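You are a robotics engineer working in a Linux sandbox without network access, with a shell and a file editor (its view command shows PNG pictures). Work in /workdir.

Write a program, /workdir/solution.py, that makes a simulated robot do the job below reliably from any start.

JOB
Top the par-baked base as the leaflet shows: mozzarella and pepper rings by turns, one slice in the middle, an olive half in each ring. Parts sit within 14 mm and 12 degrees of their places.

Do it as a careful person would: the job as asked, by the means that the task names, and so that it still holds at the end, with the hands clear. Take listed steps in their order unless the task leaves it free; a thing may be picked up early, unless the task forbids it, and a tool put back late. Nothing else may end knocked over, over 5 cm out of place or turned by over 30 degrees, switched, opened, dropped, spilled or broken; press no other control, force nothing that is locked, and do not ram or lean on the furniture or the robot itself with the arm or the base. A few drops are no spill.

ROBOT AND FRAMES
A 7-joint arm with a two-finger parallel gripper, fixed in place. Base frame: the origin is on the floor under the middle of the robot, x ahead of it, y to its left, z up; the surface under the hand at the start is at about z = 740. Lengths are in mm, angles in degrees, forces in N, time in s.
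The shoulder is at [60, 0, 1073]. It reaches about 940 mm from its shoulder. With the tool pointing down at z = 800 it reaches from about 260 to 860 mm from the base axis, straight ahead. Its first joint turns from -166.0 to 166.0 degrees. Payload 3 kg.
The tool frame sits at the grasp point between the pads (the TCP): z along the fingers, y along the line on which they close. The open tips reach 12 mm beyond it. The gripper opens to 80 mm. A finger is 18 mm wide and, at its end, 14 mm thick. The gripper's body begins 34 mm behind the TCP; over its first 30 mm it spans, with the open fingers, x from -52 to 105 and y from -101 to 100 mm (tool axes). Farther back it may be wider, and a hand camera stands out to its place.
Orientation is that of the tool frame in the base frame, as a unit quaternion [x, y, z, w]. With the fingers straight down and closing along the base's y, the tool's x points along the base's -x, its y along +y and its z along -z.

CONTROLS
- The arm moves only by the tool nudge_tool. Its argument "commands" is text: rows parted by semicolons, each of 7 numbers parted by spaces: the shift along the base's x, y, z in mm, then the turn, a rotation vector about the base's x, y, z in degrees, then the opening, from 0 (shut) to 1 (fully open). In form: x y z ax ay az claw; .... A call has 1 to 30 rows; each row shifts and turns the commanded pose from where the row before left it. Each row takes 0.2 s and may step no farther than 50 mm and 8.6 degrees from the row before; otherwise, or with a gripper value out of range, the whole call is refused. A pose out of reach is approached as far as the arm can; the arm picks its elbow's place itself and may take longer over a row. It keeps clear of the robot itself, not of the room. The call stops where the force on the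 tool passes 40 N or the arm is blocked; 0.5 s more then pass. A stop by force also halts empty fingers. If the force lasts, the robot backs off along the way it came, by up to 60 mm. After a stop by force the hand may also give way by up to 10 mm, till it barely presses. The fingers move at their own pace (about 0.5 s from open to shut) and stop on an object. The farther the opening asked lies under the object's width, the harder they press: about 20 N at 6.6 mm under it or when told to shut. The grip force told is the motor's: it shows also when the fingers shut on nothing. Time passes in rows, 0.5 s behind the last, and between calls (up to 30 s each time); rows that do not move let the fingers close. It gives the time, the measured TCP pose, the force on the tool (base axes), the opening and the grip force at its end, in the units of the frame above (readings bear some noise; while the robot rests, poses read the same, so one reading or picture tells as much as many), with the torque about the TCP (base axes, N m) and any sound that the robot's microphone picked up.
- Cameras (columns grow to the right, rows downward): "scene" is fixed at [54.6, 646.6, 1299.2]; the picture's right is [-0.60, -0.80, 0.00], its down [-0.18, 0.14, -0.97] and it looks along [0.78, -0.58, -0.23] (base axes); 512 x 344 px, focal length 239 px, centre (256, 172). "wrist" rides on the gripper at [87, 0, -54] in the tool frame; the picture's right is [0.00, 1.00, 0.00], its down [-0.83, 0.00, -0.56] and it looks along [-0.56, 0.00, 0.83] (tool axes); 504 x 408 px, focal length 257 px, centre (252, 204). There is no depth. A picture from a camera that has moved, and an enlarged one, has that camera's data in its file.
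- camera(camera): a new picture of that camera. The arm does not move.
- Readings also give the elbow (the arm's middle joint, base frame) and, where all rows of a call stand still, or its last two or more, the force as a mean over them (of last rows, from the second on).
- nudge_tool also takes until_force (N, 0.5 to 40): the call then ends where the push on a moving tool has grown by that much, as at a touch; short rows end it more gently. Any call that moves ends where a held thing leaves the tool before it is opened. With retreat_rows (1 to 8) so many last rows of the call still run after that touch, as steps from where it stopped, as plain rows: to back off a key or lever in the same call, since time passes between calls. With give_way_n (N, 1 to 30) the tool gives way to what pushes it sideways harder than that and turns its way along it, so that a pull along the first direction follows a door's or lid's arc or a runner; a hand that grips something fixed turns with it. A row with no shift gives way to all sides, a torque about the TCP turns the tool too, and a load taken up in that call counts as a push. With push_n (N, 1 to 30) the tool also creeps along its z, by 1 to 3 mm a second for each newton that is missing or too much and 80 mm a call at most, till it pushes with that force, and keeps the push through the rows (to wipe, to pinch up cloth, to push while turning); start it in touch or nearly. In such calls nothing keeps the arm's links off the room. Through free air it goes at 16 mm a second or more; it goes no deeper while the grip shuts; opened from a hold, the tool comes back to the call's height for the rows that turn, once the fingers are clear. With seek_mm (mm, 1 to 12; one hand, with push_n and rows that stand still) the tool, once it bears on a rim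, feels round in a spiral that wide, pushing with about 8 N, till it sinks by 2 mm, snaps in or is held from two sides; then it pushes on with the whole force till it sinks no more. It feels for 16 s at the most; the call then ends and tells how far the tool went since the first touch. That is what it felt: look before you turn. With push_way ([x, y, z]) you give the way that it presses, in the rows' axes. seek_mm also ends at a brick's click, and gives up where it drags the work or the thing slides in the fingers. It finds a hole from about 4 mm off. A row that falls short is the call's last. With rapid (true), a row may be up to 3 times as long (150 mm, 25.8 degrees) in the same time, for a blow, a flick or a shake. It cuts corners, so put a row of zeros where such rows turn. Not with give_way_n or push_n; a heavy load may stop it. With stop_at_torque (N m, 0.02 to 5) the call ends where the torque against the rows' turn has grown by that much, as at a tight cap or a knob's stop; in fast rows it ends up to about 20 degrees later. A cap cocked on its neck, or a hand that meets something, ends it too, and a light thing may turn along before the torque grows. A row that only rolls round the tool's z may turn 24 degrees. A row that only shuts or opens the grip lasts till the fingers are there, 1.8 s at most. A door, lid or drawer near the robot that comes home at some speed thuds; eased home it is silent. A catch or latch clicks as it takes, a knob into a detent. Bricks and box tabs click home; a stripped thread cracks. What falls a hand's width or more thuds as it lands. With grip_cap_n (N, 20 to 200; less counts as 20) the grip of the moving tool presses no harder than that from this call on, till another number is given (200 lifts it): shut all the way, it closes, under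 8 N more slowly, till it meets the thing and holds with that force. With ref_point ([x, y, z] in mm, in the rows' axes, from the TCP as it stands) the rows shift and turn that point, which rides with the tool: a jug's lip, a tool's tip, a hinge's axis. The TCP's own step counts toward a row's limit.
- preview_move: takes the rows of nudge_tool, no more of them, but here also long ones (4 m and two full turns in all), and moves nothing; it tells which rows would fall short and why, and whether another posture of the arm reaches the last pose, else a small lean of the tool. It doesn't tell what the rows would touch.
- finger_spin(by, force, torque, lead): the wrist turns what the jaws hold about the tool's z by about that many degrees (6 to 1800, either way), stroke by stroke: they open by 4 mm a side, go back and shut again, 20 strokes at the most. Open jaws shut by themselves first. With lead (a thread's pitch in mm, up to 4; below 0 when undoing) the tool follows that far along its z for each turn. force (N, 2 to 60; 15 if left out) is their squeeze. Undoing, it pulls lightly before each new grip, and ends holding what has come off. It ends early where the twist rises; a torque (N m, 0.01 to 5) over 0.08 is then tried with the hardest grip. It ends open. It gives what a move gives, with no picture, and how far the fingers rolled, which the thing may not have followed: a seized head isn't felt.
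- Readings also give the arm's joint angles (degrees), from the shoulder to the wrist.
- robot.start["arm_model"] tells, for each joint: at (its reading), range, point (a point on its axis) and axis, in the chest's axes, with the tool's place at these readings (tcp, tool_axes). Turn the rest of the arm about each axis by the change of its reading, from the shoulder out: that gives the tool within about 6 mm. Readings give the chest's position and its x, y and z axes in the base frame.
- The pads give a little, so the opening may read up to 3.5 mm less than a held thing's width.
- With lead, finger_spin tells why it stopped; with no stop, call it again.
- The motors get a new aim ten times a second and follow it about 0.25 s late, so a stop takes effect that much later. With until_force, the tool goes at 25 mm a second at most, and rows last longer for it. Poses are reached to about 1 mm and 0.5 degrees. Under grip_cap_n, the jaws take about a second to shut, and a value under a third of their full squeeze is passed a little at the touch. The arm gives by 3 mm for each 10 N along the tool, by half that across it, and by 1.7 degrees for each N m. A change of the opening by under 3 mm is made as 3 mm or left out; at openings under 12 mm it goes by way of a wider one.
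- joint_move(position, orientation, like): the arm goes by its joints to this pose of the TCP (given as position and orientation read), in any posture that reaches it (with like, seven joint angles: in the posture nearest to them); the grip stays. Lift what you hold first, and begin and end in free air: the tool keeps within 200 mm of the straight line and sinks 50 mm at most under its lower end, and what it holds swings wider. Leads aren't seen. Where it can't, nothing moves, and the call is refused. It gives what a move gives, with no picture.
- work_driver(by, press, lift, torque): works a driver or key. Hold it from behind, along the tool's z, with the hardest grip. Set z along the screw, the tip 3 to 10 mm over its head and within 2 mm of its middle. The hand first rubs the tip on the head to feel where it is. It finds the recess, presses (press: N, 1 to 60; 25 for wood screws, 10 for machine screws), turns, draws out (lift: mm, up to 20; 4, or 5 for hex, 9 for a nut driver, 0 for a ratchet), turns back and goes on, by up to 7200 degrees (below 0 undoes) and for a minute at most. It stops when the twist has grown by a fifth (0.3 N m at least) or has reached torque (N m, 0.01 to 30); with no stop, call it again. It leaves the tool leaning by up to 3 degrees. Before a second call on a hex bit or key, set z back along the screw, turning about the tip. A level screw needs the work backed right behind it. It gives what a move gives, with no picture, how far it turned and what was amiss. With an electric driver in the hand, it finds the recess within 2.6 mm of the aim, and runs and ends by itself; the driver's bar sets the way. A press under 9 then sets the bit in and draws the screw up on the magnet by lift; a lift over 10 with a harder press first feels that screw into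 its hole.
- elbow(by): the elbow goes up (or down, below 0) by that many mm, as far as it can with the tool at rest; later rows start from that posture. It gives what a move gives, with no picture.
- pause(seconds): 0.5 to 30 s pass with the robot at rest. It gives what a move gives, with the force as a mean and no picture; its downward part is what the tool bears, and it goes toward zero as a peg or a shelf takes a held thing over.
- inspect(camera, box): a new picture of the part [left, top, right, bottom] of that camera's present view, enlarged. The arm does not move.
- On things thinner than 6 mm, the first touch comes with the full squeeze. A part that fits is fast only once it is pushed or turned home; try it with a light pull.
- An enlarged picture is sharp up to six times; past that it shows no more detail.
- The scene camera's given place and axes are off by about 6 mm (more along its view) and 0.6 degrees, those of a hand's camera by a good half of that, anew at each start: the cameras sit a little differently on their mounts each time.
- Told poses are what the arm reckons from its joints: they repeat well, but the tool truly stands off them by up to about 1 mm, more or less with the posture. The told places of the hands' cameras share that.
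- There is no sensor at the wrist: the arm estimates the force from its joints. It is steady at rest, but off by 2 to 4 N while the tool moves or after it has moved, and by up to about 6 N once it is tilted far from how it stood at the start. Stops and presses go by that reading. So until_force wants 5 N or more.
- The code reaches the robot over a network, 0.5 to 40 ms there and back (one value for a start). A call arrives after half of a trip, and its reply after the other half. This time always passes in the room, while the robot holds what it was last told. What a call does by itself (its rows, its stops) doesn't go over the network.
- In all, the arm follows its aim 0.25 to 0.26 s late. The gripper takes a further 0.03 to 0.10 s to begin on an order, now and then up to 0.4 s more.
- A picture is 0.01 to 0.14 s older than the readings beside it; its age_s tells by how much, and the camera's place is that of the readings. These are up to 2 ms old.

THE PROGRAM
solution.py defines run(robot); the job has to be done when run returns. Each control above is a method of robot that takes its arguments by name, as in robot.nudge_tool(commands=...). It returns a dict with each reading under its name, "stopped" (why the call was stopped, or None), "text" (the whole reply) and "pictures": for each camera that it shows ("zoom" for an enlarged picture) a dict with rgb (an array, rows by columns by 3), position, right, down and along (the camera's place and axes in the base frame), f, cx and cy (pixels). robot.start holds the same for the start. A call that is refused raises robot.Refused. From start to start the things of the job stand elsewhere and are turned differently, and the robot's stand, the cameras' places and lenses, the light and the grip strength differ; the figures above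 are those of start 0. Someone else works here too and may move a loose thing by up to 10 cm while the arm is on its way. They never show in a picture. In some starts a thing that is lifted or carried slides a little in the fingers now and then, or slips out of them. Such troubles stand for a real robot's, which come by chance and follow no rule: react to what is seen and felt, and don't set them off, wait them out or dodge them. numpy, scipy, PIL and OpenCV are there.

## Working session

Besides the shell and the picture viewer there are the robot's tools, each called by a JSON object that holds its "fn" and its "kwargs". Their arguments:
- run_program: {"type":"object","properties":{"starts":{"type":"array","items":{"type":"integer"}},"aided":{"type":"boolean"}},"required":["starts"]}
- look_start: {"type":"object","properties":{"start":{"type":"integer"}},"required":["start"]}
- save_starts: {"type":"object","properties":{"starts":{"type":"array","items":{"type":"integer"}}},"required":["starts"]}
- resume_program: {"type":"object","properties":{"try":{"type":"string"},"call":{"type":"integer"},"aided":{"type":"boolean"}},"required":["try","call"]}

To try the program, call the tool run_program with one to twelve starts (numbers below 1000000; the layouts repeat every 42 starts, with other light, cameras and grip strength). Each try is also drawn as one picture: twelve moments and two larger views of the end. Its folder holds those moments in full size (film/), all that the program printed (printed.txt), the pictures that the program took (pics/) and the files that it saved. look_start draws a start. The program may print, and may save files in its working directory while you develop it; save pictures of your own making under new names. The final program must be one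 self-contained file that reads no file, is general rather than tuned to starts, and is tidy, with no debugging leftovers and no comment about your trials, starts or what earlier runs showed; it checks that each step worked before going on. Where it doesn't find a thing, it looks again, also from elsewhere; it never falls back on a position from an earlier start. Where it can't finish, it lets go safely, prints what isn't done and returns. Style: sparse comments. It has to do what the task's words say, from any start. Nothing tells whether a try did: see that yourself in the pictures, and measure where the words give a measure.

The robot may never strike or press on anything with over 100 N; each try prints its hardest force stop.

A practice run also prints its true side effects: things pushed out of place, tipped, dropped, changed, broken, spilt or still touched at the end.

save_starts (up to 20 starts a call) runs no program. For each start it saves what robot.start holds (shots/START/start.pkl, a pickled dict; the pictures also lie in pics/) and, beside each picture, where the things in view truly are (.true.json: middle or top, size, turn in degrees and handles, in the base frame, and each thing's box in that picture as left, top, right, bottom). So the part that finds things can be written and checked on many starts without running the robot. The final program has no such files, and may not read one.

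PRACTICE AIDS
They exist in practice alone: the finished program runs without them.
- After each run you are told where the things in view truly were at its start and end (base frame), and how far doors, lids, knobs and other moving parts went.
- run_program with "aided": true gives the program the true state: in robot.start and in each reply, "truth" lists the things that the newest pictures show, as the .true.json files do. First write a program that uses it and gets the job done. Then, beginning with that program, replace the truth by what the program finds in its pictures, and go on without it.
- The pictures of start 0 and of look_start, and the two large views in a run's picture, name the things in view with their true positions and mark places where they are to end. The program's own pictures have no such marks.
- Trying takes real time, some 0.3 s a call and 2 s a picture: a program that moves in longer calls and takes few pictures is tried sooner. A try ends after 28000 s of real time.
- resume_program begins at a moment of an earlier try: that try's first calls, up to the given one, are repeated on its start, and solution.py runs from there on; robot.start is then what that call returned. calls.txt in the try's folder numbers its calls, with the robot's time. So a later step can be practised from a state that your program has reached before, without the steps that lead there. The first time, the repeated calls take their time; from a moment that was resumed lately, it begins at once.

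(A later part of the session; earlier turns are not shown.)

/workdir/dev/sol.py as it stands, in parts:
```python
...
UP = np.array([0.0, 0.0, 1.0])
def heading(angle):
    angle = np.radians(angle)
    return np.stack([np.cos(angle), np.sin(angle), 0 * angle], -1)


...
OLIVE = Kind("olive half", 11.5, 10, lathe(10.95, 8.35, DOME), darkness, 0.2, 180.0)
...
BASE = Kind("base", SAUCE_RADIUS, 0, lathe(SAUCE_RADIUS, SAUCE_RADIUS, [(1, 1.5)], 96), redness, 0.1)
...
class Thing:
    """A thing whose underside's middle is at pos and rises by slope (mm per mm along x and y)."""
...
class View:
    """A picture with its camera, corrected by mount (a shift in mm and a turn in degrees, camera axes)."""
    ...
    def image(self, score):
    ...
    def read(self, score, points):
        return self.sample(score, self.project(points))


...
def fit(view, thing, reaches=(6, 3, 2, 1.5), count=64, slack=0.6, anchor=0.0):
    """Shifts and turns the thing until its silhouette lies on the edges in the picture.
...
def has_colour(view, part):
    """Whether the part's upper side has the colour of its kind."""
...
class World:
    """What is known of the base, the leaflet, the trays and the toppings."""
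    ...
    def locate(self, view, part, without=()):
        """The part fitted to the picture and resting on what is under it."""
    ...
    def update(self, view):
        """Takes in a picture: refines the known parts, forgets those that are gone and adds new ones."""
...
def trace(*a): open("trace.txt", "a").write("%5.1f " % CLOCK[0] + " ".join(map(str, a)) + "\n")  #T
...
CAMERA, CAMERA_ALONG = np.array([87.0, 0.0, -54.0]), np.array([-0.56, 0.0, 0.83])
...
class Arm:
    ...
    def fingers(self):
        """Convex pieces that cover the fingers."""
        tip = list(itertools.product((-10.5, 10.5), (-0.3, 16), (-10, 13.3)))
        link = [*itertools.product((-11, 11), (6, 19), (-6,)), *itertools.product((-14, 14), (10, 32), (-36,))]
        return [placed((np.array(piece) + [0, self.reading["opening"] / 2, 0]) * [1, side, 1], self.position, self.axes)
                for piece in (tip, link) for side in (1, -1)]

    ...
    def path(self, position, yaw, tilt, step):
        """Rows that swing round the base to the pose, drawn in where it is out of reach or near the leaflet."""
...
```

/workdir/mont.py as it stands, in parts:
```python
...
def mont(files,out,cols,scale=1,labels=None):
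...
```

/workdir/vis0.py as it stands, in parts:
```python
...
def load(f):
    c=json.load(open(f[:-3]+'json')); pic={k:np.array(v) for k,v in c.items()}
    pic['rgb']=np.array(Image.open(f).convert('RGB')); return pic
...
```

```bash
cd /workdir/runs; ls 021_start20; sed -n '20,200p' 021_start20/trace.txt
```

```text
calls.txt
film
film.png
pics
printed.txt
solution.py
trace.txt
112.2 pick mozzarella slice [763.1 159.7 744. ] yaw 0 m0.98  grip 30/0 w57/43.0 c0.0 now [0.3 0.6] 0.91/1.00
116.9   hand [0.7 0.4] yaw 0.0 m0.27/0.61 sw0.4 False w43.3 F1.1
124.0 pick mozzarella slice [764.  159.5 744. ] yaw 0 m1.00  grip 8/0 w57/43.0 c0.1 now [-0.3  0.1] 0.92/1.00
128.5   hand [8.7 7. ] yaw 0.0 m0.03/0.70 sw-0.0 False w42.6 F0.0
135.7 pick mozzarella slice [763.6 158.4 744. ] yaw 0 m1.00  grip -15/0 w57/43.0 c0.1 now [0.5 0.1] 0.89/1.00
140.2   hand [ 0.3 -2.4] yaw -0.0 m0.27/0.62 sw-0.2 False w42.8 F1.0
146.9 pick mozzarella slice [762.8 156.6 744. ] yaw 0 m1.00  grip -38/0 w57/43.0 c0.2 now [0.2 0.2] 0.94/1.00
151.4   hand [-0.5 -0.9] yaw -0.0 m0.41/0.61 sw-0.7 True w42.8 F0.8
153.8   hand [ 0.5 -0.4] yaw 0.0 m0.48/0.61 sw0.2 True w42.8 F1.3
156.2   put [608.5 -17.6 759. ] drop 2.5 yaw -30 [ 0.2  0.5 -0. ]
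159.6   -> [0.1 0.9 0. ] yaw 0.0 m0.98
167.4 pick mozzarella slice [692.  208.7 744. ] yaw 0 m0.69  grip 38/0 w57/43.0 c0.0 now [ 0.5 -0.2] 0.58/1.00
172.1   hand [ 0.9 -0.9] yaw -0.0 m0.47/0.59 sw0.2 True w43.0 F0.4
174.4   hand [ 0.4 -1.1] yaw -0.0 m0.45/0.62 sw0.4 True w43.0 F0.4
176.8   put [716.  -17.7 759. ] drop 2.5 yaw 30 [-0.1 -0.8  0.2]
180.2   -> [-0.4  0.5  0. ] yaw 0.0 m0.84
185.9 pick pepper ring [ 752.1 -300.6  744. ] yaw 44 m1.00  grip -1/0 w58/42.0 c0.0 now [-0.5 -0.1] 1.00/1.00
192.1   hand [ 0.3 -0.8] yaw -8.2 m0.45/0.58 sw0.3 True w43.3 F9.0
196.6   hand [-0.7 -3.6] yaw 6.2 m0.52/0.61 sw0.8 True w43.3 F9.0
198.9   put [662.2   4.6 759. ] drop 10.0 yaw 137 [ 0.6 -0.4 -0.8]
202.3   -> [1.1 1.1 0. ] yaw 1.8 m1.00
208.2 pick pepper ring [ 671.9 -381.2  744. ] yaw 17 m1.00  grip 62/0 w58/42.0 c0.2 now [-0.2  0.2] 1.00/1.00
213.2   hand [-1.2  0. ] yaw -2.1 m0.47/0.58 sw0.4 True w43.8 F7.0
216.2   hand [ 1.8 -0.9] yaw 5.0 m0.48/0.59 sw0.8 True w43.8 F6.5
218.5   put [586.2 -71.3 759. ] drop 11.5 yaw 42 [-0.3  0.5 -0.2]
221.9   -> [-0.1  1.   0. ] yaw -3.3 m1.00
227.2 pick pepper ring [ 672.1 -300.7  744. ] yaw 26 m1.00  grip -19/0 w58/42.0 c0.0 now [-0.2  0.3] 1.00/1.00
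233.2   hand [-0.7 -1.3] yaw 0.5 m0.50/0.61 sw0.4 True w43.7 F7.6
235.9   hand [-1.5  0. ] yaw -8.3 m0.48/0.59 sw0.4 True w43.7 F7.9
238.2   put [738.2 -71.4 759. ] drop 11.5 yaw 53 [-0.4 -0.6 -0.3]
241.6   -> [-0.  -1.1  0. ] yaw 7.6 m1.00
247.2 pick pepper ring [737.7 -72.3 759. ] yaw 8 m1.00  grip 53/-25 w14/2.5 c3.1 now [-0.2 -0.4] 0.78/0.78
252.4   hand [-3.4 -0.5] yaw -5.0 m0.45/0.58 sw-0.1 True w4.2 F8.6
255.6   hand [-1.1 -1.3] yaw 1.4 m0.50/0.58 sw-0.4 True w4.3 F7.8
257.9   put [738.2 -71.4 759. ] drop 7.0 yaw 138 [-0.4  0.4 -0.2]
261.1   -> [0.  2.7 0. ] yaw -0.5 m0.88
266.6 pick pepper ring [ 752.3 -381.1  744. ] yaw 2 m1.00  grip 137/-5 w58/42.0 c0.6 now [-0.2 -0.1] 1.00/1.00
271.6   hand [-0.8 -0.7] yaw 3.4 m0.53/0.61 sw0.4 True w43.7 F5.9
274.9   hand [ 0.6 -0.5] yaw -6.7 m0.52/0.62 sw0.6 True w43.7 F7.0
277.0   put [ 662.2 -147.4  759. ] drop 10.0 yaw 48 [0.1 0.6 0.3]
280.4   -> [0.7 0.4 0. ] yaw 2.9 m1.00
286.0 pick olive half [ 608.5 -305.7  744. ] yaw -3 m1.00  grip -3/0 w28/13.8 c0.0 now [0.2 0. ] 1.00/1.00
291.1   hand [ 0.1 -0.6] yaw 0.2 m0.48/0.48 sw0.1 True w15.7 F11.1
294.2   hand [-0.4 -1.9] yaw 0.8 m0.44/0.47 sw0.2 True w15.7 F11.3
296.5   put [663.    5.5 759. ] drop 8.5 yaw 89 [-0.3 -0.3  0.5]
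299.9   -> [-0.5  0.2  0. ] yaw 0.2 m1.00
305.9 pick olive half [ 608.8 -375.5  744. ] yaw -13 m1.00  grip -13/0 w28/13.8 c0.0 now [-0.1  0. ] 1.00/1.00
310.9   hand [-0.5 -1.2] yaw 0.8 m0.52/0.52 sw0.2 True w16.1 F10.7
314.4   hand [-0.9 -1.5] yaw -0.7 m0.41/0.47 sw0.2 True w16.1 F10.3
316.7   put [738.2 -68.9 759. ] drop 10.0 yaw 90 [0.1 0.  0. ]
320.1   -> [0.4 0.4 0. ] yaw -0.8 m1.00
325.9 pick olive half [ 518.9 -396.1  740. ] yaw 33 m0.98  grip 3/0 w29/15.2 c1.5 now [-0.7 -0.1] 0.98/1.00
331.8   hand [ 2.1 -1.2] yaw -5.2 m0.55/0.55 sw0.3 True w17.2 F9.8
335.0   hand [-0.9 -1.1] yaw 1.7 m0.48/0.53 sw0.4 True w17.2 F9.6
337.1   put [586.2 -70.6 759. ] drop 10.0 yaw 63 [-0.3  0.   0.3]
340.5   -> [-0.9 -1.2  0. ] yaw -0.8 m1.00
343.8 push olive half [ 544.1 -309.6  744. ] (array([ 520.56992067, -309.63824859,  764.6       ]), array([ 546.56992067, -309.63824859,  764.6       ]), np.float64(3.552713678800501e-15))
356.0 pick olive half [ 558.5 -309.2  744. ] yaw 77 m1.00  grip 24/0 w31/17.1 c1.5 now [ 0.2 -0.1] 1.00/1.00
360.8   hand [ 1.2 -0.8] yaw -0.9 m0.59/0.59 sw0.3 True w19.3 F11.1
362.9   hand [-0.  -0.3] yaw -6.8 m0.58/0.64 sw0.2 True w19.3 F11.1
365.2   put [ 662.7 -147.3  759. ] drop 10.0 yaw 45 [ 0.5  0.2 -0.1]
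368.6   -> [-0.4 -0.3  0. ] yaw 5.6 m1.00
371.4 overview [661.9 -71.1 759. ] m1.00 
```

```bash
cd /workdir/runs; cat 021_start18/trace.txt
```

```text
 20.6 mount [ 3.  -2.6  4.2 -0.3  0.3  0.3] base [662.4 -21.5 759. ] facing -0.1 [5, 4, 4] 2
 31.9 pick mozzarella slice [696.2 308.2 744. ] yaw 0 m0.95  grip 45/0 w57/43.0 c0.0 now [-0.2  0.2] 1.00/1.00
 36.5   hand [0.8 1.2] yaw -0.0 m0.41/0.58 sw0.4 True w42.2 F0.7
 40.0   hand [ 0.7 -3. ] yaw 0.0 m0.38/0.59 sw0.5 True w42.2 F1.5
 43.7   put [608.6 -75.2 759. ] drop 2.5 yaw 22 [-0.4  0.6  0.5]
 47.1   -> [-1.2  1.7  0. ] yaw 0.1 m1.00
 54.0 pick mozzarella slice [684.4 241.4 744. ] yaw -0 m0.91  grip 38/0 w57/43.0 c0.0 now [-0.2 -0.1] 0.88/1.00
 58.6   hand [ 3.1 -3.5] yaw 0.0 m0.53/0.64 sw0.9 True w42.2 F1.1
 61.6   hand [3.2 4. ] yaw -0.0 m0.44/0.58 sw0.7 True w42.2 F2.1
 64.1   put [716.1 -75.4 759. ] drop 2.5 yaw -22 [ 0.3  0.  -0.1]
 67.5   -> [-1.5 -0.9  0. ] yaw 0.1 m1.00
 73.5 pick mozzarella slice [743.4 231.5 744. ] yaw 0 m0.91  grip 38/0 w57/43.0 c0.0 now [-0.3 -0.1] 0.86/1.00
 77.9   hand [ 2.4 -2.1] yaw 0.0 m0.42/0.59 sw0.1 True w42.2 F1.3
 80.5   hand [0.5 0.1] yaw -0.0 m0.47/0.61 sw0.1 True w42.2 F1.0
 83.1   put [662.4 -21.5 759. ] drop 2.5 yaw 22 [ 0.1 -0.   0.2]
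 86.5   -> [0.3 1.7 0. ] yaw 0.1 m1.00
 92.3 pick mozzarella slice [610.3 302.1 744. ] yaw 0 m0.91  grip 45/0 w57/43.0 c0.0 now [ 0.1 -0. ] 0.89/1.00
 97.1   hand [ 1.8 -1.6] yaw -0.0 m0.39/0.61 sw0.0 True w41.8 F1.2
 99.9   hand [ 1.3 -1.7] yaw 0.0 m0.48/0.66 sw0.5 True w41.8 F1.6
102.2   put [716.3  32.1 759. ] drop 2.5 yaw 30 [ 0.2 -0.2  0.1]
105.6   -> [-0.7  1.7  0. ] yaw 0.1 m0.95
111.1 pick mozzarella slice [574.1 219.3 744. ] yaw -0 m1.00  grip 38/0 w57/43.0 c0.0 now [-0.4  0.5] 0.98/1.00
115.6   hand [ 1.  -1.8] yaw 0.0 m0.61/0.61 sw-0.4 True w42.8 F0.7
118.2   hand [ 1.9 -0.2] yaw -0.0 m0.41/0.59 sw-0.4 True w42.8 F0.0
120.5   put [608.8  32.3 759. ] drop 2.5 yaw -30 [ 0.6 -0.6  0.4]
123.9   -> [-0.3 -1.6  0. ] yaw 0.1 m0.91
131.0 pick pepper ring [ 680.7 -334.8  744. ] yaw 23 m1.00  grip -22/0 w58/42.0 c0.0 now [-0.6  0.5] 1.00/1.00
136.0   hand [ 0.7 -0. ] yaw -2.7 m0.50/0.59 sw0.8 True w43.2 F9.6
139.6   hand [ 0.  -1.9] yaw -3.8 m0.50/0.61 sw0.9 True w43.2 F10.0
142.8   hand [-0.5 -2.5] yaw 6.6 m0.55/0.61 sw0.9 True w43.2 F10.1
146.2   hand [ 2.3 -0.9] yaw -6.2 m0.50/0.61 sw0.8 True w43.2 F10.2
148.5   put [662.6  54.5 759. ] drop 11.5 yaw 51 [ 0.2 -0.2 -0.5]
151.7   -> [-0.4 -0.3  0. ] yaw 5.9 m1.00
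158.2 pick pepper ring [ 672.8 -255.5  744. ] yaw 32 m1.00  grip -13/0 w58/42.0 c0.0 now [-0.7  0.2] 1.00/1.00
163.8   hand [-0.9 -1.3] yaw 1.9 m0.50/0.61 sw0.9 True w43.5 F9.7
166.3   hand [-1.3 -1.2] yaw 1.1 m0.52/0.62 sw1.0 True w43.5 F8.9
168.4   put [586.4 -21.4 759. ] drop 10.0 yaw 42 [ 0.4 -0.5 -0. ]
171.8   -> [0.6 0.8 0. ] yaw -3.5 m1.00
177.9 pick pepper ring [ 764.8 -254.   744. ] yaw 43 m1.00  grip -2/0 w58/42.0 c0.0 now [-0.2  0.1] 1.00/1.00
182.8   hand [ 1.6 -2.3] yaw 2.6 m0.41/0.62 sw0.7 True w43.5 F10.4
185.2   hand [-1.9 -0.2] yaw -6.6 m0.47/0.61 sw0.9 True w43.2 F11.0
187.3   put [738.4 -21.7 759. ] drop 10.0 yaw 49 [ 0.6 -0.3  0.4]
190.7   -> [-0.6 -1.8  0. ] yaw 4.6 m1.00
196.6 pick pepper ring [ 784.  -341.8  744. ] yaw 46 m1.00  grip 91/-5 w14/2.5 c2.5 now [ 0.2 -0.3] 0.83/0.83
202.0   hand [-3.1 -1.8] yaw -3.6 m0.44/0.59 sw0.0 True w4.4 F13.2
204.6   hand [-0.4 -1.5] yaw -0.4 m0.44/0.59 sw0.1 True w4.4 F13.4
206.8   put [662.3 -97.5 759. ] drop 2.5 yaw 139 [-0.4  0.3  0.3]
210.2   -> [0.1 3.2 0. ] yaw 1.5 m0.84
218.9 pick olive half [ 610.  -266.8  744. ] yaw 2 m0.89  grip 2/0 w28/13.8 c0.0 now [0.3 0.1] 1.00/1.00
224.4   hand [ 0.6 -1.6] yaw 0.0 m0.52/0.52 sw0.2 True w15.6 F12.6
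227.6   hand [-0.9 -2.1] yaw -0.9 m0.47/0.47 sw0.2 True w15.6 F12.2
229.7   put [662.3  54.2 759. ] drop 8.5 yaw 91 [0.4 0.  0.2]
232.9   -> [-0.  -0.5  0. ] yaw 4.1 m1.00
239.0 pick olive half [ 624.1 -376.5  744. ] yaw 57 m1.00  grip 94/0 w30/15.8 c1.4 now [-0.   0.3] 1.00/1.00
244.0   hand [0.6 0.5] yaw 5.2 m0.53/0.53 sw0.1 True w17.7 F12.4
247.4   hand [-0.8 -0.2] yaw 3.2 m0.53/0.53 sw0.2 True w17.7 F12.8
249.5   put [738. -23. 759.] drop 10.0 yaw 119 [ 0.1 -0.2 -0.5]
252.9   -> [ 0.6 -1.1  0. ] yaw -8.4 m0.98
260.0 pick olive half [ 557.7 -350.4  744. ] yaw 32 m0.94  grip 10/0 w29/14.6 c1.5 now [-0.4 -0.4] 0.81/1.00
265.0   hand [-1.2 -1.6] yaw -12.8 m0.53/0.53 sw0.0 True w15.6 F9.7
268.2   hand [-0.6 -1.5] yaw 0.2 m0.53/0.53 sw-0.0 True w15.6 F9.5
270.3   put [586.8 -20.7 759. ] drop 8.5 yaw 80 [0.  0.5 0.7]
278.2 push olive half [ 544.8 -234.6  744. ] (array([ 524.48847959, -222.82384561,  764.6       ]), array([ 547.00514009, -235.82384561,  764.6       ]), np.float64(-29.999999999999975))
291.1 pick olive half [ 559.6 -242.3  744. ] yaw -7 m0.89  grip -30/0 w25/14.6 c3.3 now [-0.3 -0.1] 1.00/1.00
295.8   hand [-0. -1.] yaw -0.4 m0.50/0.50 sw0.2 True w16.7 F15.8
299.1   hand [-0.7 -2.1] yaw -5.1 m0.34/0.53 sw0.4 True w16.7 F16.2
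301.2   put [586.8 -21.1 759. ] drop 10.0 yaw 73 [0.3 0.1 0.5]
304.6 search olive half
308.0 overview [662.2 -21.3 759. ] m1.00 
311.9 push olive half [588.4  -8.4 759. ] None
319.0 pick pepper ring [587.1 -21.1 759. ] yaw -4 m1.00  grip 131/-20 w53/42.0 c3.0 now [0.2 0.2] 1.00/1.00
323.9   hand [-0.6 -1.2] yaw 4.7 m0.58/0.66 sw0.3 True w43.2 F8.5
327.2   hand [ 3.5 -2.1] yaw -4.8 m0.64/0.73 sw0.7 True w43.2 F8.6
330.1   put [ 599.3 -272.6  744. ] drop 2.5 yaw 45 [-0.2  0.  -0.5]
333.5   -> [-1.4  0.9  0. ] yaw -0.4 m1.00
339.2 pick olive half [586.8 -19.3 759. ] yaw 96 m0.72  grip 96/0 w28/13.8 c0.4 now [2.8 1.5] 0.66/1.00
343.6   hand [ 0.5 -7.2] yaw -18.2 m0.31/0.55 sw-0.2 True w16.0 F15.2
346.6   hand [ 1.7 -0.6] yaw -0.2 m0.28/0.52 sw-0.0 True w16.0 F14.6
349.3   put [ 688.7 -264.4  744. ] drop 2.5 yaw 18 [ 0.2  0.1 -0.2]
352.7   -> [7.6 1.3 0. ] yaw 13.1 m0.66
356.6 pick pepper ring [ 598.1 -271.3  744. ] yaw -0 m1.00  grip 45/0 w58/42.0 c0.1 now [0.1 0. ] 1.00/1.00
361.4   hand [ 0.6 -0.9] yaw -5.9 m0.50/0.61 sw0.5 True w43.2 F9.9
363.9   hand [ 0.4 -0.3] yaw 1.6 m0.56/0.61 sw0.7 True w43.2 F10.7
366.3   put [586.2 -21.1 759. ] drop 10.0 yaw 49 [-0.1  0.3 -0.6]
369.6   -> [-0.5  0.2  0. ] yaw 5.3 m1.00
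374.4 pick olive half [ 696.7 -263.6  744. ] yaw 384 m0.58  grip 24/0 w28/13.8 c0.1 now [-5.   0.2] 0.69/1.00
379.4 pick olive half [ 697.  -262.2  744. ] yaw 538 m0.61  grip -2/0 w28/13.8 c0.0 now [1.1 0.2] 0.66/1.00
384.2   hand [-3.2 -1.1] yaw 1.3 m0.48/0.48 sw0.2 True w15.6 F14.6
387.4   hand [ 1.7 -0.9] yaw -2.4 m0.33/0.45 sw0.4 True w15.6 F15.0
389.7   put [585.9 -20.9 759. ] drop 10.0 yaw -89 [ 0.3  0.4 -0.6]
393.1 search olive half
397.0 overview [662.2 -21.4 759. ] m1.00 
401.4 pick olive half [ 677.5 -263.5  744. ] yaw 12 m1.00  grip 12/0 w28/13.8 c0.1 now [0.  0.2] 1.00/1.00
406.2   hand [ 0.8 -0.7] yaw -0.2 m0.50/0.50 sw0.2 True w15.6 F15.4
409.2   hand [-0.9 -1.7] yaw 0.3 m0.45/0.45 sw0.0 True w15.6 F14.8
411.5   put [661.7 -94.7 759. ] drop 10.0 yaw 90 [ 0.1 -0.1 -0.1]
414.6   -> [-0.1 -0.4  0. ] yaw 4.0 m1.00
418.4 overview [662.1 -21.6 759. ] m1.00 
```

```bash
cd /workdir/runs; grep -E "camera|inspect" 021_start18/calls.txt | awk '$2>258 && $2<312' | tr '\n' ';'; echo; grep -E "camera|inspect" 021_start20/calls.txt | awk '($2>110 && $2<156) || ($2>245 && $2<263)' | tr '\n' ';'; echo; ls 021_start18/pics | grep png | tr '\n' ' ' | cut -c1-100; cat ../mont.py; cat 021_start18/pics/003_wrist.json
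```

```text
203 258.6 s inspect;205 260.0 s camera;209 265.0 s inspect;211 268.2 s inspect;217 273.5 s camera;219 278.2 s camera;220 278.6 s inspect;227 287.5 s camera;229 289.2 s camera;230 289.7 s inspect;232 291.1 s camera;236 295.8 s inspect;238 299.1 s inspect;244 304.6 s camera;246 308.0 s camera;248 310.1 s camera;249 310.8 s inspect;
87 112.2 s camera;91 116.9 s camera;94 119.2 s camera;96 121.6 s camera;98 124.0 s camera;102 128.5 s camera;105 130.8 s camera;107 133.1 s camera;109 135.7 s camera;113 140.2 s camera;116 142.5 s camera;118 144.7 s camera;120 146.9 s camera;124 151.5 s camera;126 153.9 s camera;204 247.2 s camera;208 252.4 s camera;210 255.6 s camera;216 261.1 s camera;
000_scene.png 000_wrist.png 001_scene.png 003_wrist.png 006_wrist.png 008_wrist.png 011_wrist.png 01
import sys,numpy as np
from PIL import Image, ImageDraw
def mont(files,out,cols,scale=1,labels=None):
    ims=[Image.open(f).convert('RGB') if isinstance(f,str) else Image.fromarray(f) for f in files]
    w=max(i.width for i in ims);h=max(i.height for i in ims)
    w=int(w*scale);h=int(h*scale)
    rows=(len(ims)+cols-1)//cols
    M=Image.new('RGB',(w*cols,h*rows))
    for k,i in enumerate(ims):
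        i=i.resize((int(i.width*scale),int(i.height*scale)),Image.LANCZOS)
        ImageDraw.Draw(i).text((3,3),str(labels[k]) if labels else (files[k][-30:] if isinstance(files[k],str) else str(k)),fill=(0,255,255))
        M.paste(i,((k%cols)*w,(k//cols)*h))
    M.save(out)
if __name__=='__main__':
    mont(sys.argv[4:],sys.argv[1],int(sys.argv[2]),float(sys.argv[3]))
{"position": [593.5, -27.2, 1099.0], "right": [0.0417, 0.9991, -0.0008], "down": [0.9695, -0.0403, 0.2419], "along": [0.2416, -0.0108, -0.9704], "f": 256.6, "cx": 252.0, "cy": 204.0, "age_s": 0.028}
```

```bash
cd /workdir/runs/021_start18/pics; python3 ../../../mont.py /tmp/a.png 3 0.9 203_*.png 205_*.png 209_*.png 211_*.png 217_*.png 246_*.png; cd ../../021_start20/pics;  python3 ../../../mont.py /tmp/b.png 4 0.7 087_*.png 091_*.png 102_*.png 113_*.png 204_*.png 208_*.png 210_*.png 216_*.png
```

```text
Traceback (most recent call last):
  File "/workdir/runs/021_start18/pics/../../../mont.py", line 15, in <module>
    mont(sys.argv[4:],sys.argv[1],int(sys.argv[2]),float(sys.argv[3]))
    ~~~~^^^^^^^^^^^^^^^^^^^^^^^^^^^^^^^^^^^^^^^^^^^^^^^^^^^^^^^^^^^^^^
  File "/workdir/runs/021_start18/pics/../../../mont.py", line 4, in mont
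    ims=[Image.open(f).convert('RGB') if isinstance(f,str) else Image.fromarray(f) for f in files]
         ~~~~~~~~~~^^^
FileNotFoundError: [Errno 2] No such file or directory: '205_*.png'
Traceback (most recent call last):
  File "/workdir/runs/021_start20/pics/../../../mont.py", line 15, in <module>
    mont(sys.argv[4:],sys.argv[1],int(sys.argv[2]),float(sys.argv[3]))
    ~~~~^^^^^^^^^^^^^^^^^^^^^^^^^^^^^^^^^^^^^^^^^^^^^^^^^^^^^^^^^^^^^^
  File "/workdir/runs/021_start20/pics/../../../mont.py", line 4, in mont
    ims=[Image.open(f).convert('RGB') if isinstance(f,str) else Image.fromarray(f) for f in files]
         ~~~~~~~~~~^^^
FileNotFoundError: [Errno 2] No such file or directory: '091_*.png'
```

View /tmp/a.png

```text
The path /tmp/a.png does not exist. Please provide a valid path.
```

View /tmp/b.png

```text
The path /tmp/b.png does not exist. Please provide a valid path.
```

```bash
cd /workdir/runs; ls 021_start18/pics | grep png | tr '\n' ' '; echo;  ls 021_start20/pics | grep png | tr '\n' ' '; grep -cE "camera|inspect" 021_start18/calls.txt
```

```text
000_scene.png 000_wrist.png 001_scene.png 003_wrist.png 006_wrist.png 008_wrist.png 011_wrist.png 013_wrist.png 016_wrist.png 019_wrist.png 021_wrist.png 026_wrist.png 028_wrist.png 036_wrist.png 039_wrist.png 041_wrist.png 043_wrist.png 048_wrist.png 051_wrist.png 058_wrist.png 060_wrist.png 063_wrist.png 067_wrist.png 070_wrist.png 077_wrist.png 079_wrist.png 082_wrist.png 086_wrist.png 089_wrist.png 096_wrist.png 098_wrist.png 100_wrist.png 105_wrist.png 107_wrist.png 114_wrist.png 117_wrist.png 119_wrist.png 124_wrist.png 126_wrist.png 128_wrist.png 131_wrist.png 137_wrist.png 140_wrist.png 142_wrist.png 146_wrist.png 149_wrist.png 155_wrist.png 158_wrist.png 160_wrist.png 164_wrist.png 167_wrist.png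 173_wrist.png 175_wrist.png 178_wrist.png 182_wrist.png 184_wrist.png 191_wrist.png 193_wrist.png 194_zoom.png 196_wrist.png 201_zoom.png 203_zoom.png 210_wrist.png 211_zoom.png 213_wrist.png 214_zoom.png 216_wrist.png 220_zoom.png 223_zoom.png 229_wrist.png 230_zoom.png 232_wrist.png 233_zoom.png 235_wrist.png 240_zoom.png 242_zoom.png 248_wrist.png 251_wrist.png 252_zoom.png 259_wrist.png 261_wrist.png 262_zoom.png 264_wrist.png 269_zoom.png 271_zoom.png 277_wrist.png 279_wrist.png 282_wrist.png 283_zoom.png 285_wrist.png 286_zoom.png 288_wrist.png 290_wrist.png 294_wrist.png 297_wrist.png 303_wrist.png 305_wrist.png 306_zoom.png 308_wrist.png 312_zoom.png 315_zoom.png 321_wrist.png 322_zoom.png 324_wrist.png 326_wrist.png 330_wrist.png 332_wrist.png 339_wrist.png 341_wrist.png 342_zoom.png 344_wrist.png 346_wrist.png 348_wrist.png 349_zoom.png 351_wrist.png 356_zoom.png 358_zoom.png 364_wrist.png 366_wrist.png 368_wrist.png 369_zoom.png 371_wrist.png 376_zoom.png 378_zoom.png 384_wrist.png 385_zoom.png 387_wrist.png 
000_scene.png 000_wrist.png 001_scene.png 003_wrist.png 006_wrist.png 008_wrist.png 011_wrist.png 013_wrist.png 016_wrist.png 019_wrist.png 021_wrist.png 026_wrist.png 028_wrist.png 035_wrist.png 038_wrist.png 040_wrist.png 045_wrist.png 047_wrist.png 052_wrist.png 055_wrist.png 057_wrist.png 060_wrist.png 064_wrist.png 067_wrist.png 074_wrist.png 076_wrist.png 079_wrist.png 083_wrist.png 087_wrist.png 089_wrist.png 092_wrist.png 096_wrist.png 100_wrist.png 102_wrist.png 105_wrist.png 109_wrist.png 113_wrist.png 115_wrist.png 117_wrist.png 122_wrist.png 125_wrist.png 128_wrist.png 130_wrist.png 135_wrist.png 138_wrist.png 140_wrist.png 142_wrist.png 147_wrist.png 149_wrist.png 156_wrist.png 158_wrist.png 160_wrist.png 163_wrist.png 167_wrist.png 169_wrist.png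 176_wrist.png 178_wrist.png 180_wrist.png 186_wrist.png 188_wrist.png 195_wrist.png 197_wrist.png 199_wrist.png 204_wrist.png 206_wrist.png 213_wrist.png 215_wrist.png 217_wrist.png 222_wrist.png 225_wrist.png 231_wrist.png 233_wrist.png 235_wrist.png 240_wrist.png 242_wrist.png 248_wrist.png 251_wrist.png 253_wrist.png 257_wrist.png 259_wrist.png 266_wrist.png 268_wrist.png 269_zoom.png 271_wrist.png 275_zoom.png 278_zoom.png 284_wrist.png 285_zoom.png 287_wrist.png 288_zoom.png 290_wrist.png 295_zoom.png 297_zoom.png 303_wrist.png 304_zoom.png 306_wrist.png 307_zoom.png 309_wrist.png 315_zoom.png 317_zoom.png 323_wrist.png 324_zoom.png 326_wrist.png 327_zoom.png 334_wrist.png 336_wrist.png 337_zoom.png 339_wrist.png 343_zoom.png 345_zoom.png 352_wrist.png 353_zoom.png 355_wrist.png 125
```

```bash
cd /workdir; cat > pics.py <<'E'
import sys,glob,os
from mont import mont
def pictures(run):
    d=glob.glob('/workdir/runs/'+run)[0]
    ts=[float(l.split()[1]) for l in open(d+'/calls.txt') if 'camera' in l or 'inspect' in l]
    fs=sorted((f for f in glob.glob(d+'/pics/*.png') if not os.path.basename(f).startswith('000')),key=lambda f:int(os.path.basename(f).split('_')[0]))
    return list(zip(ts,fs))
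if __name__=='__main__':
    P=pictures(sys.argv[1]); sel=[]
    for a in sys.argv[5:]:
        if '-' in a: lo,hi=map(float,a.split('-')); sel+=[p for p in P if lo<=p[0]<=hi]
        else: sel.append(min(P,key=lambda p:abs(p[0]-float(a))))
    mont([f for t,f in sel],sys.argv[2],int(sys.argv[3]),float(sys.argv[4]),['%.1f %s'%(t,os.path.basename(f)) for t,f in sel])
E
python3 pics.py 021_start18 /tmp/a.png 3 0.9 258.6 260 265 268.2 273.5 308; python3 pics.py 021_start20 /tmp/b.png 4 0.7 112.2 116.9 128.5 140.2 247.2 252.4 255.6 261.1
```

```text
(no output)
```

View /tmp/a.png

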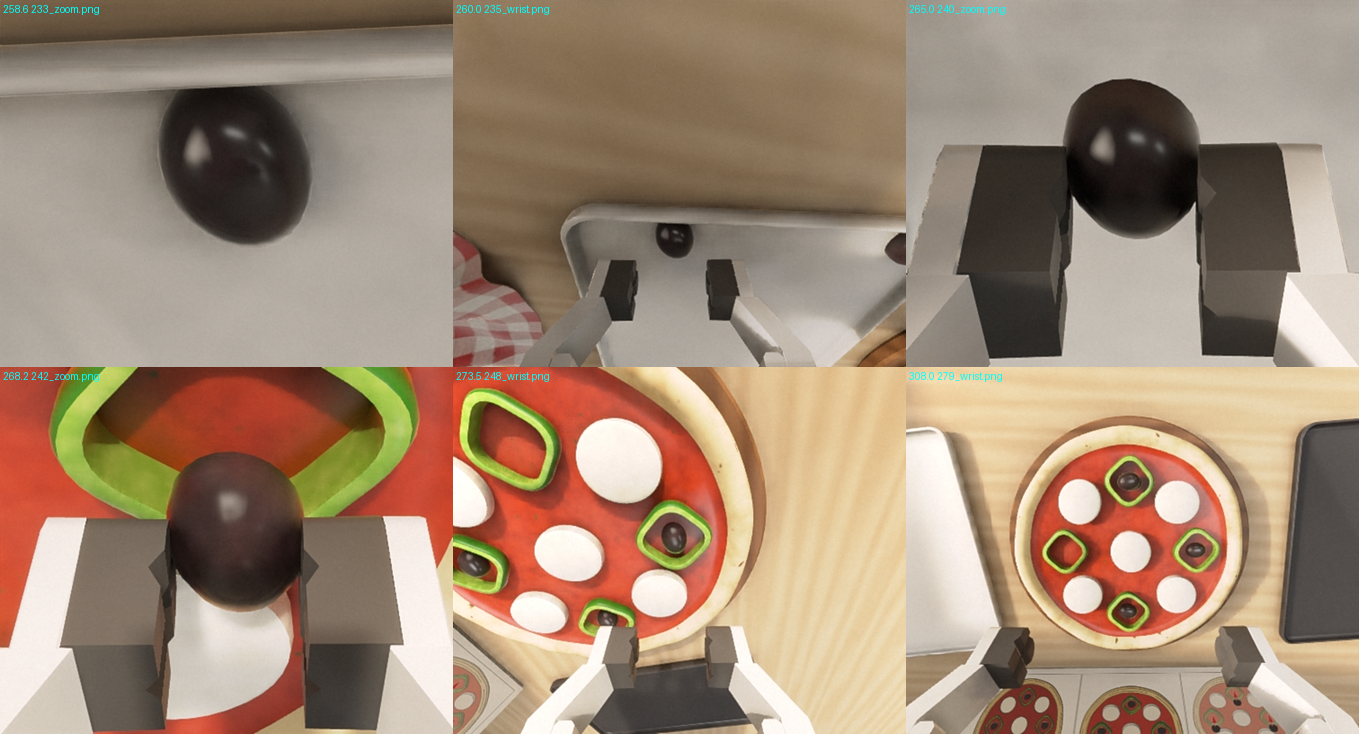

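View /tmp/b.png

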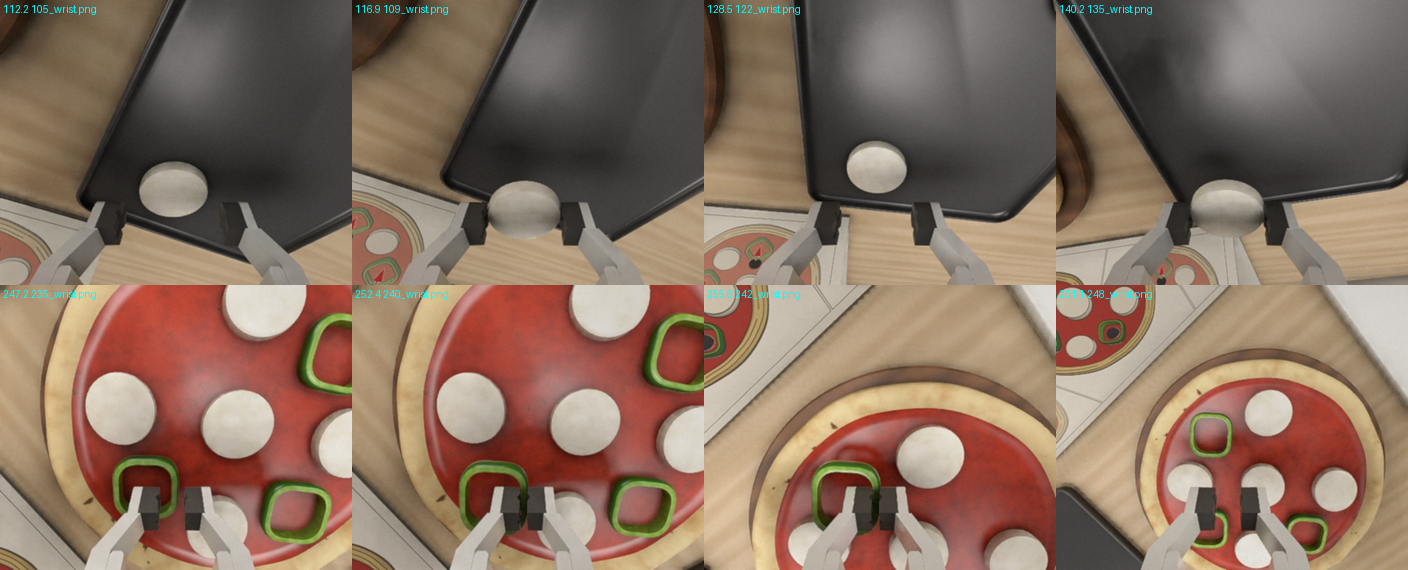

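```bash
cd /workdir/dev; cat t2.py | head -40; cat > rp.py <<'E'
import sys,json,numpy as np,re
sys.path[:0]=['/workdir','/workdir/dev']
from PIL import Image
from pics import pictures
from sol import *
import sol
def pic(f):
    d=json.load(open(f[:-4]+'.json')); d['rgb']=np.array(Image.open(f).convert('RGB')); return d
def nums(s): return np.array([float(x) for x in re.findall(r'-?\d+\.?\d*(?:e-?\d+)?',s)])
class Run:
    def __init__(s,name):
        import glob
        s.dir=glob.glob('/workdir/runs/'+name)[0]; s.P=pictures(name); s.T=open(s.dir+'/trace.txt').read().splitlines()
        n=nums([l for l in s.T if 'mount' in l][0]); s.mount=n[1:7]; s.base=n[7:10]; s.facing=n[10]
    def file(s,t): return min(s.P,key=lambda p:abs(p[0]-t))[1]
    def view(s,t,opening=None):
        p=pic(s.file(t)); hid=()
        if opening is not None:
            a=Arm.__new__(Arm); a.position,a.axes=s.tool(t); a.reading={'opening':opening}; hid=a.fingers()
        return View(p,s.mount,hid)
    def tool(s,t):
        p=pic(s.file(t)); C=np.array([p['right'],p['down'],p['along']]).T
        al=CAMERA_ALONG/np.linalg.norm(CAMERA_ALONG); r=np.array([0,1.,0]); Ct=np.array([r,np.cross(al,r),al]).T
        ax=C@Ct.T; return np.array(p['position'])-ax@CAMERA,ax
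    def world(s):
        b=Thing(BASE,s.base.copy()); return World(b,s.facing,s.base*[1,1,0]+UP*741+170*heading(s.facing))
E
cat > t8.py <<'E'
from rp import *
R=Run('021_start18'); v=R.view(273.5,29); w=R.world()
g=Thing(OLIVE,np.array([586.8,-20.7,759]),90)
for f in (fit(v,g),fit(v,g,(8,4)),w.locate(v,g)):
    print(f.pos,f.yaw,f.match,f.seen,f.swell,has_colour(v,f))
top=f.pos+(heading(np.arange(24)*15.)*(11.5*np.tile([.2,.4,.55],8))[:,None]+UP*8)
print(np.round(v.read(redness,top),2),v.read(darkness,top).mean(),np.nanmedian(v.image(darkness)))
w.update(v); print([(p.kind.name,p.pos.round(1),round(p.match,2)) for p in w.parts])
E
python3 t8.py
```

```text
from t1 import *; from mont import mont
def draw(v,things,img=None,count=64):
    img=np.ascontiguousarray(v.picture['rgb']).copy() if img is None else img
    for t in things:
        p,n=outline(v,t,count)
        for u in v.project(p): cv2.circle(img,tuple((u*8).round().astype(int).tolist()),6,(255,0,255),-1,cv2.LINE_AA,3)
    return img
if __name__=='__main__':
  ims=[]
  for r in [runs()[i] for i in (1,4,10)]:
    V,K=views(r)
    for kind,i in ((RING,9),(OLIVE,3),(SLICE,12)):
        v=View(V[i]); T=[tthing(t) for t in K if KN.get(t['name']) is kind]
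        t=min(T,key=lambda t:np.linalg.norm(v.project(t.pos)-[252,204]))
        f=fit(v,fit_any_yaw(v,t)); im=draw(v,[f])
        if kind is SLICE:
            u=v.project(f.pos).astype(int); im=cv2.resize(im[u[1]-51:u[1]+51,u[0]-63:u[0]+63],(504,408),interpolation=cv2.INTER_CUBIC)
        ims.append(im)
  mont(ims,'/tmp/m.png',3,1)
[586.88373852 -19.34843244 759.        ] 94.2419174890319 1.0 1.0 -0.04278788813995187 True
[586.87518561 -19.35960508 759.        ] 93.6204714998732 0.984375 1.0 -0.05080828283049029 True
[586.88373852 -19.34843244 759.        ] 94.2419174890319 1.0 1.0 -0.04278788813995187 True
[ 0.12  0.05 -0.04  0.08  0.06  0.    0.05  0.06  0.    0.05  0.09  0.09
  0.09  0.09  0.16  0.1   0.18  0.16  0.1   0.16  0.17  0.13  0.12  0.09] -4.5783195 -5.4715214
[('pepper ring', array([587. , -20.9, 759. ]), np.float64(1.0)), ('pepper ring', array([661.8, -93.9, 759. ]), np.float64(1.0)), ('pepper ring', array([661.7,  53.4, 759. ]), np.float64(0.61)), ('pepper ring', array([738. , -24.2, 759. ]), np.float64(0.62)), ('mozzarella slice', array([607.3, -73.8, 759. ]), np.float64(0.95)), ('mozzarella slice', array([662.5, -19.9, 759. ]), np.float64(1.0)), ('mozzarella slice', array([608.6,  30.5, 759. ]), np.float64(1.0)), ('mozzarella slice', array([715.2,  33.4, 759. ]), np.float64(0.98))]
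```

```bash
cd /workdir/dev; cat > t8.py <<'E'
from rp import *
R=Run('021_start18'); v=R.view(273.5,29); w=R.world()
o=sol.spot_candidates
def sc(view,kind,points,pitch):
    r=o(view,kind,points,pitch)
    if kind is OLIVE: print(r.round(0))
    return r
sol.spot_candidates=sc
w.update(v)
for spot in [(586.5,-19.5,764)]:
    g=Thing(OLIVE,np.array(spot)-UP*5)
    a=fit(v,g,(8,4)); b=w.locate(v,a); print(a.pos,a.yaw,a.match,b.pos,b.yaw,b.match,b.slope,b.swell)
E
python3 t8.py
```

```text
[[ 730.  -24.  764.]
 [ 650.  -71.  764.]
 [ 586.  -25.  764.]
 [ 592.  -49.  764.]
 [ 712.  -20.  764.]
 [ 662. -107.  764.]
 [ 676.  -98.  764.]
 [ 534.  -65.  749.]
 [ 576.  -91.  764.]
 [ 635.  163.  749.]
 [ 726.   -4.  764.]
 [ 594.    7.  764.]]
[586.40754352 -19.47742209 759.        ] -3.155078902099934 0.3125 [586.87881596 -19.36334487 759.        ] -85.99377492065791 1.0 [0. 0. 0.] -0.04605931882969651
```

```bash
cd /workdir/dev; cat t6.py; cat > ends.py <<'E'
ENDS={
'020_start0':[(710,55,91),(788,-22,-90),(636,-20,93),(711,-97,96)],
'021_start18':[(662,56,-87),(738,-22,81),(661,-93,91),(586,-20,94)],
'021_start14':[(663,155,-89),(586,79,94),(661,2,90),(738,80,-87)],
'021_start16':[(428,578,-45),(538,577,-43),(536,471,-48),(428,470,-42)],
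'021_start20':[(663,7,-89),(739,-67,-89),(662,-146,-80),(585,-71,93)],
}
E
grep -A4 "pick olive" ../runs/021_start14/trace.txt ../runs/021_start16/trace.txt -h | cut -c1-150; grep -hE "push|STOP|False|LOST|seems|search" ../runs/021_start14/trace.txt ../runs/021_start16/trace.txt | cut -c1-150; head -19 ../runs/021_start20/trace.txt | grep -E "STOP|False|LOST|seems|search|pick"
```

```text
from t3 import *; from t2 import draw; from mont import mont
import pickle,time
M=pickle.load(open('mounts.pkl','rb'))
np.set_printoptions(linewidth=200,precision=1,suppress=True)
ims=[];lab=[]
for r in runs():
    V,K=views(r); v=mk(V[0],M[r]); B=find_base(v); W=World(B,*find_leaflet(v,B))
    W.trays=[find_tray(mk(V[i],M[r]),W.point(0,s*275),W.facing) for i,s in((1,-1),(10,1))]
    T=[tthing(t) for t in K if t['name'] in KN]; s=r[-7:]; t0=time.time(); keep=[]
    for i in range(14):
        v=mk(V[i],M[r]); W.parts=[]; W.update(v); bad=[]
        for p in W.parts:
            t=min((t for t in T if t.kind is p.kind),key=lambda t:spacing(t.pos,p.pos))
            if spacing(t.pos,p.pos)>3.5 or abs(t.pos[2]-p.pos[2])>.5: bad.append(p); s+=' [%d F %s %.1f dz%.1f m%.2f]'%(i,p.kind.name[:3],spacing(t.pos,p.pos),p.pos[2]-t.pos[2],p.match)
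        for t in T:
            f=fit(v,t,(1.5,))
            if f.seen>.97 and spacing(t.pos,v.origin)<1.3*(v.origin[2]-750) and not any(spacing(t.pos,p.pos)<5 for p in W.parts): bad.append(t); s+=' [%d miss %s m%.2f c%d]'%(i,t.kind.name[:3],fit(v,t).match,has_colour(v,t))
        if bad:
            im=draw(v,bad); im[np.isnan(v.image(redness))]//=2; ims.append(im); lab.append('%s %d'%(r[-7:],i))
    t1=time.time()-t0
    W.parts=[]
    for i in range(14): W.update(mk(V[i],M[r]))
    print(s,len(W.parts),'max %.1f'%max(min(spacing(t.pos,p.pos) for t in T if t.kind is p.kind) for p in W.parts),'%.1fs'%t1)
if ims: mont(ims[:20],'/tmp/m.png',5,.75,lab)
225.0 pick olive half [ 618.2 -144.7  744. ] yaw -12 m0.91  grip -12/0 w28/13.8 c0.1 now [0.  0.1] 0.98/1.00
230.0   hand [ 1.1 -0.5] yaw -2.8 m0.50/0.50 sw0.4 True w16.0 F10.7
233.6   hand [ 0.2 -2.5] yaw -0.0 m0.50/0.52 sw0.4 True w16.0 F10.9
235.7   put [663.4 154.6 759. ] drop 10.0 yaw 93 [0.6 0.1 0.3]
239.0   -> [ 0.9 -0.5  0. ] yaw 1.2 m1.00
245.7 pick olive half [ 547.8 -195.1  744. ] yaw 4 m0.84  grip -11/0 w28/14.2 c0.7 now [ 0.5 -0.1] 0.97/1.00
250.5   hand [ 0.2 -1. ] yaw -0.1 m0.48/0.48 sw0.2 True w16.4 F11.1
253.7   hand [-0.4 -1.5] yaw -0.0 m0.44/0.48 sw0.3 True w16.4 F10.7
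256.0   put [739.3  79.3 759. ] drop 10.0 yaw 75 [ 0.  -0.6 -0.5]
259.4   -> [ 0.1 -0.4  0. ] yaw 0.6 m1.00
265.1 pick olive half [ 586.1 -295.5  740. ] yaw -64 m1.00  grip 101/0 w28/14.2 c1.0 now [-0.2  0.2] 1.00/1.00
269.9   hand [0.3 1.9] yaw -6.0 m0.47/0.47 sw0.3 True w16.2 F7.8
273.3   hand [0.5 0.2] yaw -2.3 m0.45/0.50 sw0.4 True w16.2 F7.0
276.7   put [587.   79.1 759. ] drop 10.0 yaw 83 [ 0.   0.3 -0.3]
280.1   -> [ 0.5 -1.   0. ] yaw 4.9 m1.00
--
298.5 pick olive half [ 585.5 -112.   744. ] yaw 104 m0.94  grip -76/0 w28/13.8 c0.3 now [ 0.1 -0.7] 1.00/1.00
303.3   hand [ 1.1 -1. ] yaw -0.7 m0.48/0.48 sw0.3 True w16.0 F11.9
305.1   hand [0.4 0.4] yaw -0.1 m0.36/0.48 sw0.3 True w16.0 F11.7
307.2   put [663.    2.1 759. ] drop 10.0 yaw -89 [-0.  -0.5  0.2]
310.3   -> [-0.6 -0.8  0. ] yaw 0.7 m0.78
--
232.1 pick olive half [619.1 323.9 744. ] yaw 43 m1.00  grip 43/0 w28/13.8 c0.0 now [0.  0.2] 1.00/1.00
237.0   hand [-0.1  0.7] yaw 0.1 m0.52/0.52 sw0.2 True w16.3 F8.5
240.2   hand [1.7 0.9] yaw 0.3 m0.45/0.52 sw0.1 True w16.3 F8.7
242.4   put [429.6 578.7 759. ] drop 10.0 yaw 135 [ 0.2  0.1 -0.2]
245.8   -> [-0.2  0.6  0. ] yaw -1.2 m0.92
252.7 pick olive half [668.9 274.5 744. ] yaw 33 m1.00  grip 33/0 w28/13.8 c0.0 now [-0.3 -0.1] 1.00/1.00
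257.6   hand [0.3 2.3] yaw 0.1 m0.52/0.53 sw0.3 True w16.3 F8.7
261.2   hand [1.6 1.6] yaw -1.9 m0.45/0.53 sw0.3 True w16.3 F8.9
263.6   put [537.8 578.  759. ] drop 10.0 yaw 137 [-0.1 -0.1 -0.4]
266.8   -> [ 1.3 -1.2  0. ] yaw 5.7 m0.84
273.9 pick olive half [639.  244.9 744. ] yaw 29 m1.00  grip 29/0 w28/13.8 c0.0 now [ 0.2 -0.1] 1.00/1.00
278.6   hand [0.2 1.2] yaw 0.6 m0.55/0.55 sw0.3 True w16.3 F8.7
282.2   hand [1.1 2.2] yaw 12.1 m0.44/0.52 sw0.3 True w16.3 F8.5
284.8   put [428.7 471.9 759. ] drop 10.0 yaw 122 [ 0.2 -0.1 -0.3]
288.2   -> [-0. -1.  0.] yaw -1.5 m0.89
--
306.5 pick olive half [568.2 310.  744. ] yaw 68 m1.00  grip 68/0 w24/13.8 c1.6 now [-0.1  0.2] 1.00/1.00
311.2   hand [ 0.4 -0.6] yaw -13.6 m0.52/0.52 sw0.1 True w16.3 F8.0
314.2   hand [1.4 0.6] yaw 2.8 m0.44/0.52 sw0.0 True w16.3 F8.2
316.3   put [537.2 471.2 759. ] drop 10.0 yaw 146 [-0.2 -0.6 -0.2]
319.8   -> [-0.4  0.1  0. ] yaw 2.7 m0.98
 55.1   hand [-11.5  -2.1] yaw -0.0 m0.11/0.70 sw-0.0 False w43.2 F0.0
285.8 push olive half [ 573.1 -101.   744. ] (array([556.47514229, -84.36089808, 764.6       ]), array([ 574.85991861, -102.74567439,  764.6       ]),
 49.3   hand [-1. -0.] yaw 0.0 m0.22/0.62 sw-0.1 False w43.3 F0.6
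 53.0   LOST
293.2 push olive half [554.6 302.  744. ] (array([534.25943902, 290.23786172, 764.6       ]), array([556.77609952, 303.23786172, 764.6       ]), np.fl
 31.9 pick mozzarella slice [724.4 241.1 744. ] yaw -0 m0.94  grip 38/0 w57/43.0 c0.0 now [0.  0.5] 1.00/1.00
 50.8 pick mozzarella slice [593.5 166.2 744. ] yaw -0 m1.00  grip 30/0 w57/43.0 c0.0 now [0.3 0.2] 1.00/1.00
 58.4   hand [ 1.2 -0. ] yaw -0.0 m0.30/0.61 sw0.2 False w43.3 F0.8
 61.8   LOST
 70.1 pick mozzarella slice [678.5 163.2 744. ] yaw -0 m0.97  grip 30/0 w57/43.0 c0.0 now [-0.3 -0.1] 0.88/1.00
 89.0 pick mozzarella slice [638.4 244.3 744. ] yaw 0 m1.00  grip 38/0 w57/43.0 c0.0 now [ 0.1 -0. ] 0.84/1.00
 93.5   hand [-2.  -1.8] yaw -0.0 m0.02/0.61 sw-0.0 False w43.0 F0.1
100.5 pick mozzarella slice [639.2 244.  744. ] yaw 0 m0.64  grip 60/0 w57/43.0 c0.1 now [-1.6  0.1] 0.70/1.00
105.1   hand [-1.6 -0.4] yaw 0.0 m0.25/0.61 sw-0.1 False w43.1 F0.9
```

```bash
cd /workdir; grep -B1 -A3 False runs/021_start14/trace.txt runs/021_start16/trace.txt -h | cut -c1-140; python3 pics.py 021_start14 /tmp/a.png 4 0.6 50-58; python3 pics.py 021_start16 /tmp/b.png 4 0.6 44-57;  python3 pics.py 021_start20 /tmp/c.png 4 0.6 58.4 89 93.5 105.1; python3 mont.py /tmp/m.png 1 1 /tmp/a.png /tmp/b.png /tmp/c.png; grep -h "hand" runs/02[01]*/trace.txt runs/020*/printed.txt | grep -E "w4[0-9.]+ F[0-3]\." | awk '{print $(NF-1),$NF}' | sort | tr '\n' ';'
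```

```text
 50.5 pick mozzarella slice [563.9 294.  744. ] yaw 0 m0.83  grip 15/0 w57/43.0 c0.1 now [-0.2  0.1] 0.92/1.00
 55.1   hand [-11.5  -2.1] yaw -0.0 m0.11/0.70 sw-0.0 False w43.2 F0.0
 62.5 pick mozzarella slice [671.8 301.1 744. ] yaw -0 m0.97  grip 45/0 w57/43.0 c0.0 now [0.2 0.4] 0.97/1.00
 67.0   hand [ 2.1 -0.1] yaw -0.0 m0.44/0.58 sw0.8 True w41.8 F1.2
 69.8   hand [1.2 1.5] yaw -0.0 m0.44/0.61 sw0.7 True w41.8 F1.1
--
 45.6   hand [-0.8 -0. ] yaw -0.0 m0.33/0.61 sw-0.0 True w43.3 F0.1
 49.3   hand [-1. -0.] yaw 0.0 m0.22/0.62 sw-0.1 False w43.3 F0.6
 53.0   LOST
 61.1 pick mozzarella slice [313.8 719.  744. ] yaw 0 m0.94  grip 82/0 w57/43.0 c0.0 now [-0.7 -0.5] 0.89/1.00
 67.7   hand [-0.7 -0.4] yaw 0.0 m0.39/0.59 sw-0.1 True w43.3 F2.0
w41.8 F1.1;w41.8 F1.2;w41.8 F1.2;w41.8 F1.6;w42.2 F0.7;w42.2 F0.9;w42.2 F1.0;w42.2 F1.1;w42.2 F1.1;w42.2 F1.3;w42.2 F1.3;w42.2 F1.3;w42.2 F1.5;w42.2 F2.1;w42.6 F0.0;w42.8 F0.0;w42.8 F0.7;w42.8 F0.8;w42.8 F0.9;w42.8 F1.0;w42.8 F1.3;w42.8 F1.3;w42.9 F0.9;w42.9 F1.0;w43.0 F0.1;w43.0 F0.4;w43.0 F0.4;w43.1 F0.9;w43.1 F1.0;w43.1 F1.2;w43.2 F0.0;w43.2 F0.4;w43.2 F0.4;w43.2 F0.6;w43.2 F0.6;w43.2 F1.0;w43.2 F1.0;w43.2 F1.1;w43.2 F1.3;w43.3 F0.1;w43.3 F0.6;w43.3 F0.7;w43.3 F0.8;w43.3 F0.8;w43.3 F0.9;w43.3 F1.0;w43.3 F1.0;w43.3 F1.1;w43.3 F1.1;w43.3 F1.2;w43.3 F1.2;w43.3 F1.4;w43.3 F1.5;w43.3 F2.0;w43.4 F0.5;w43.4 F1.0;
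```

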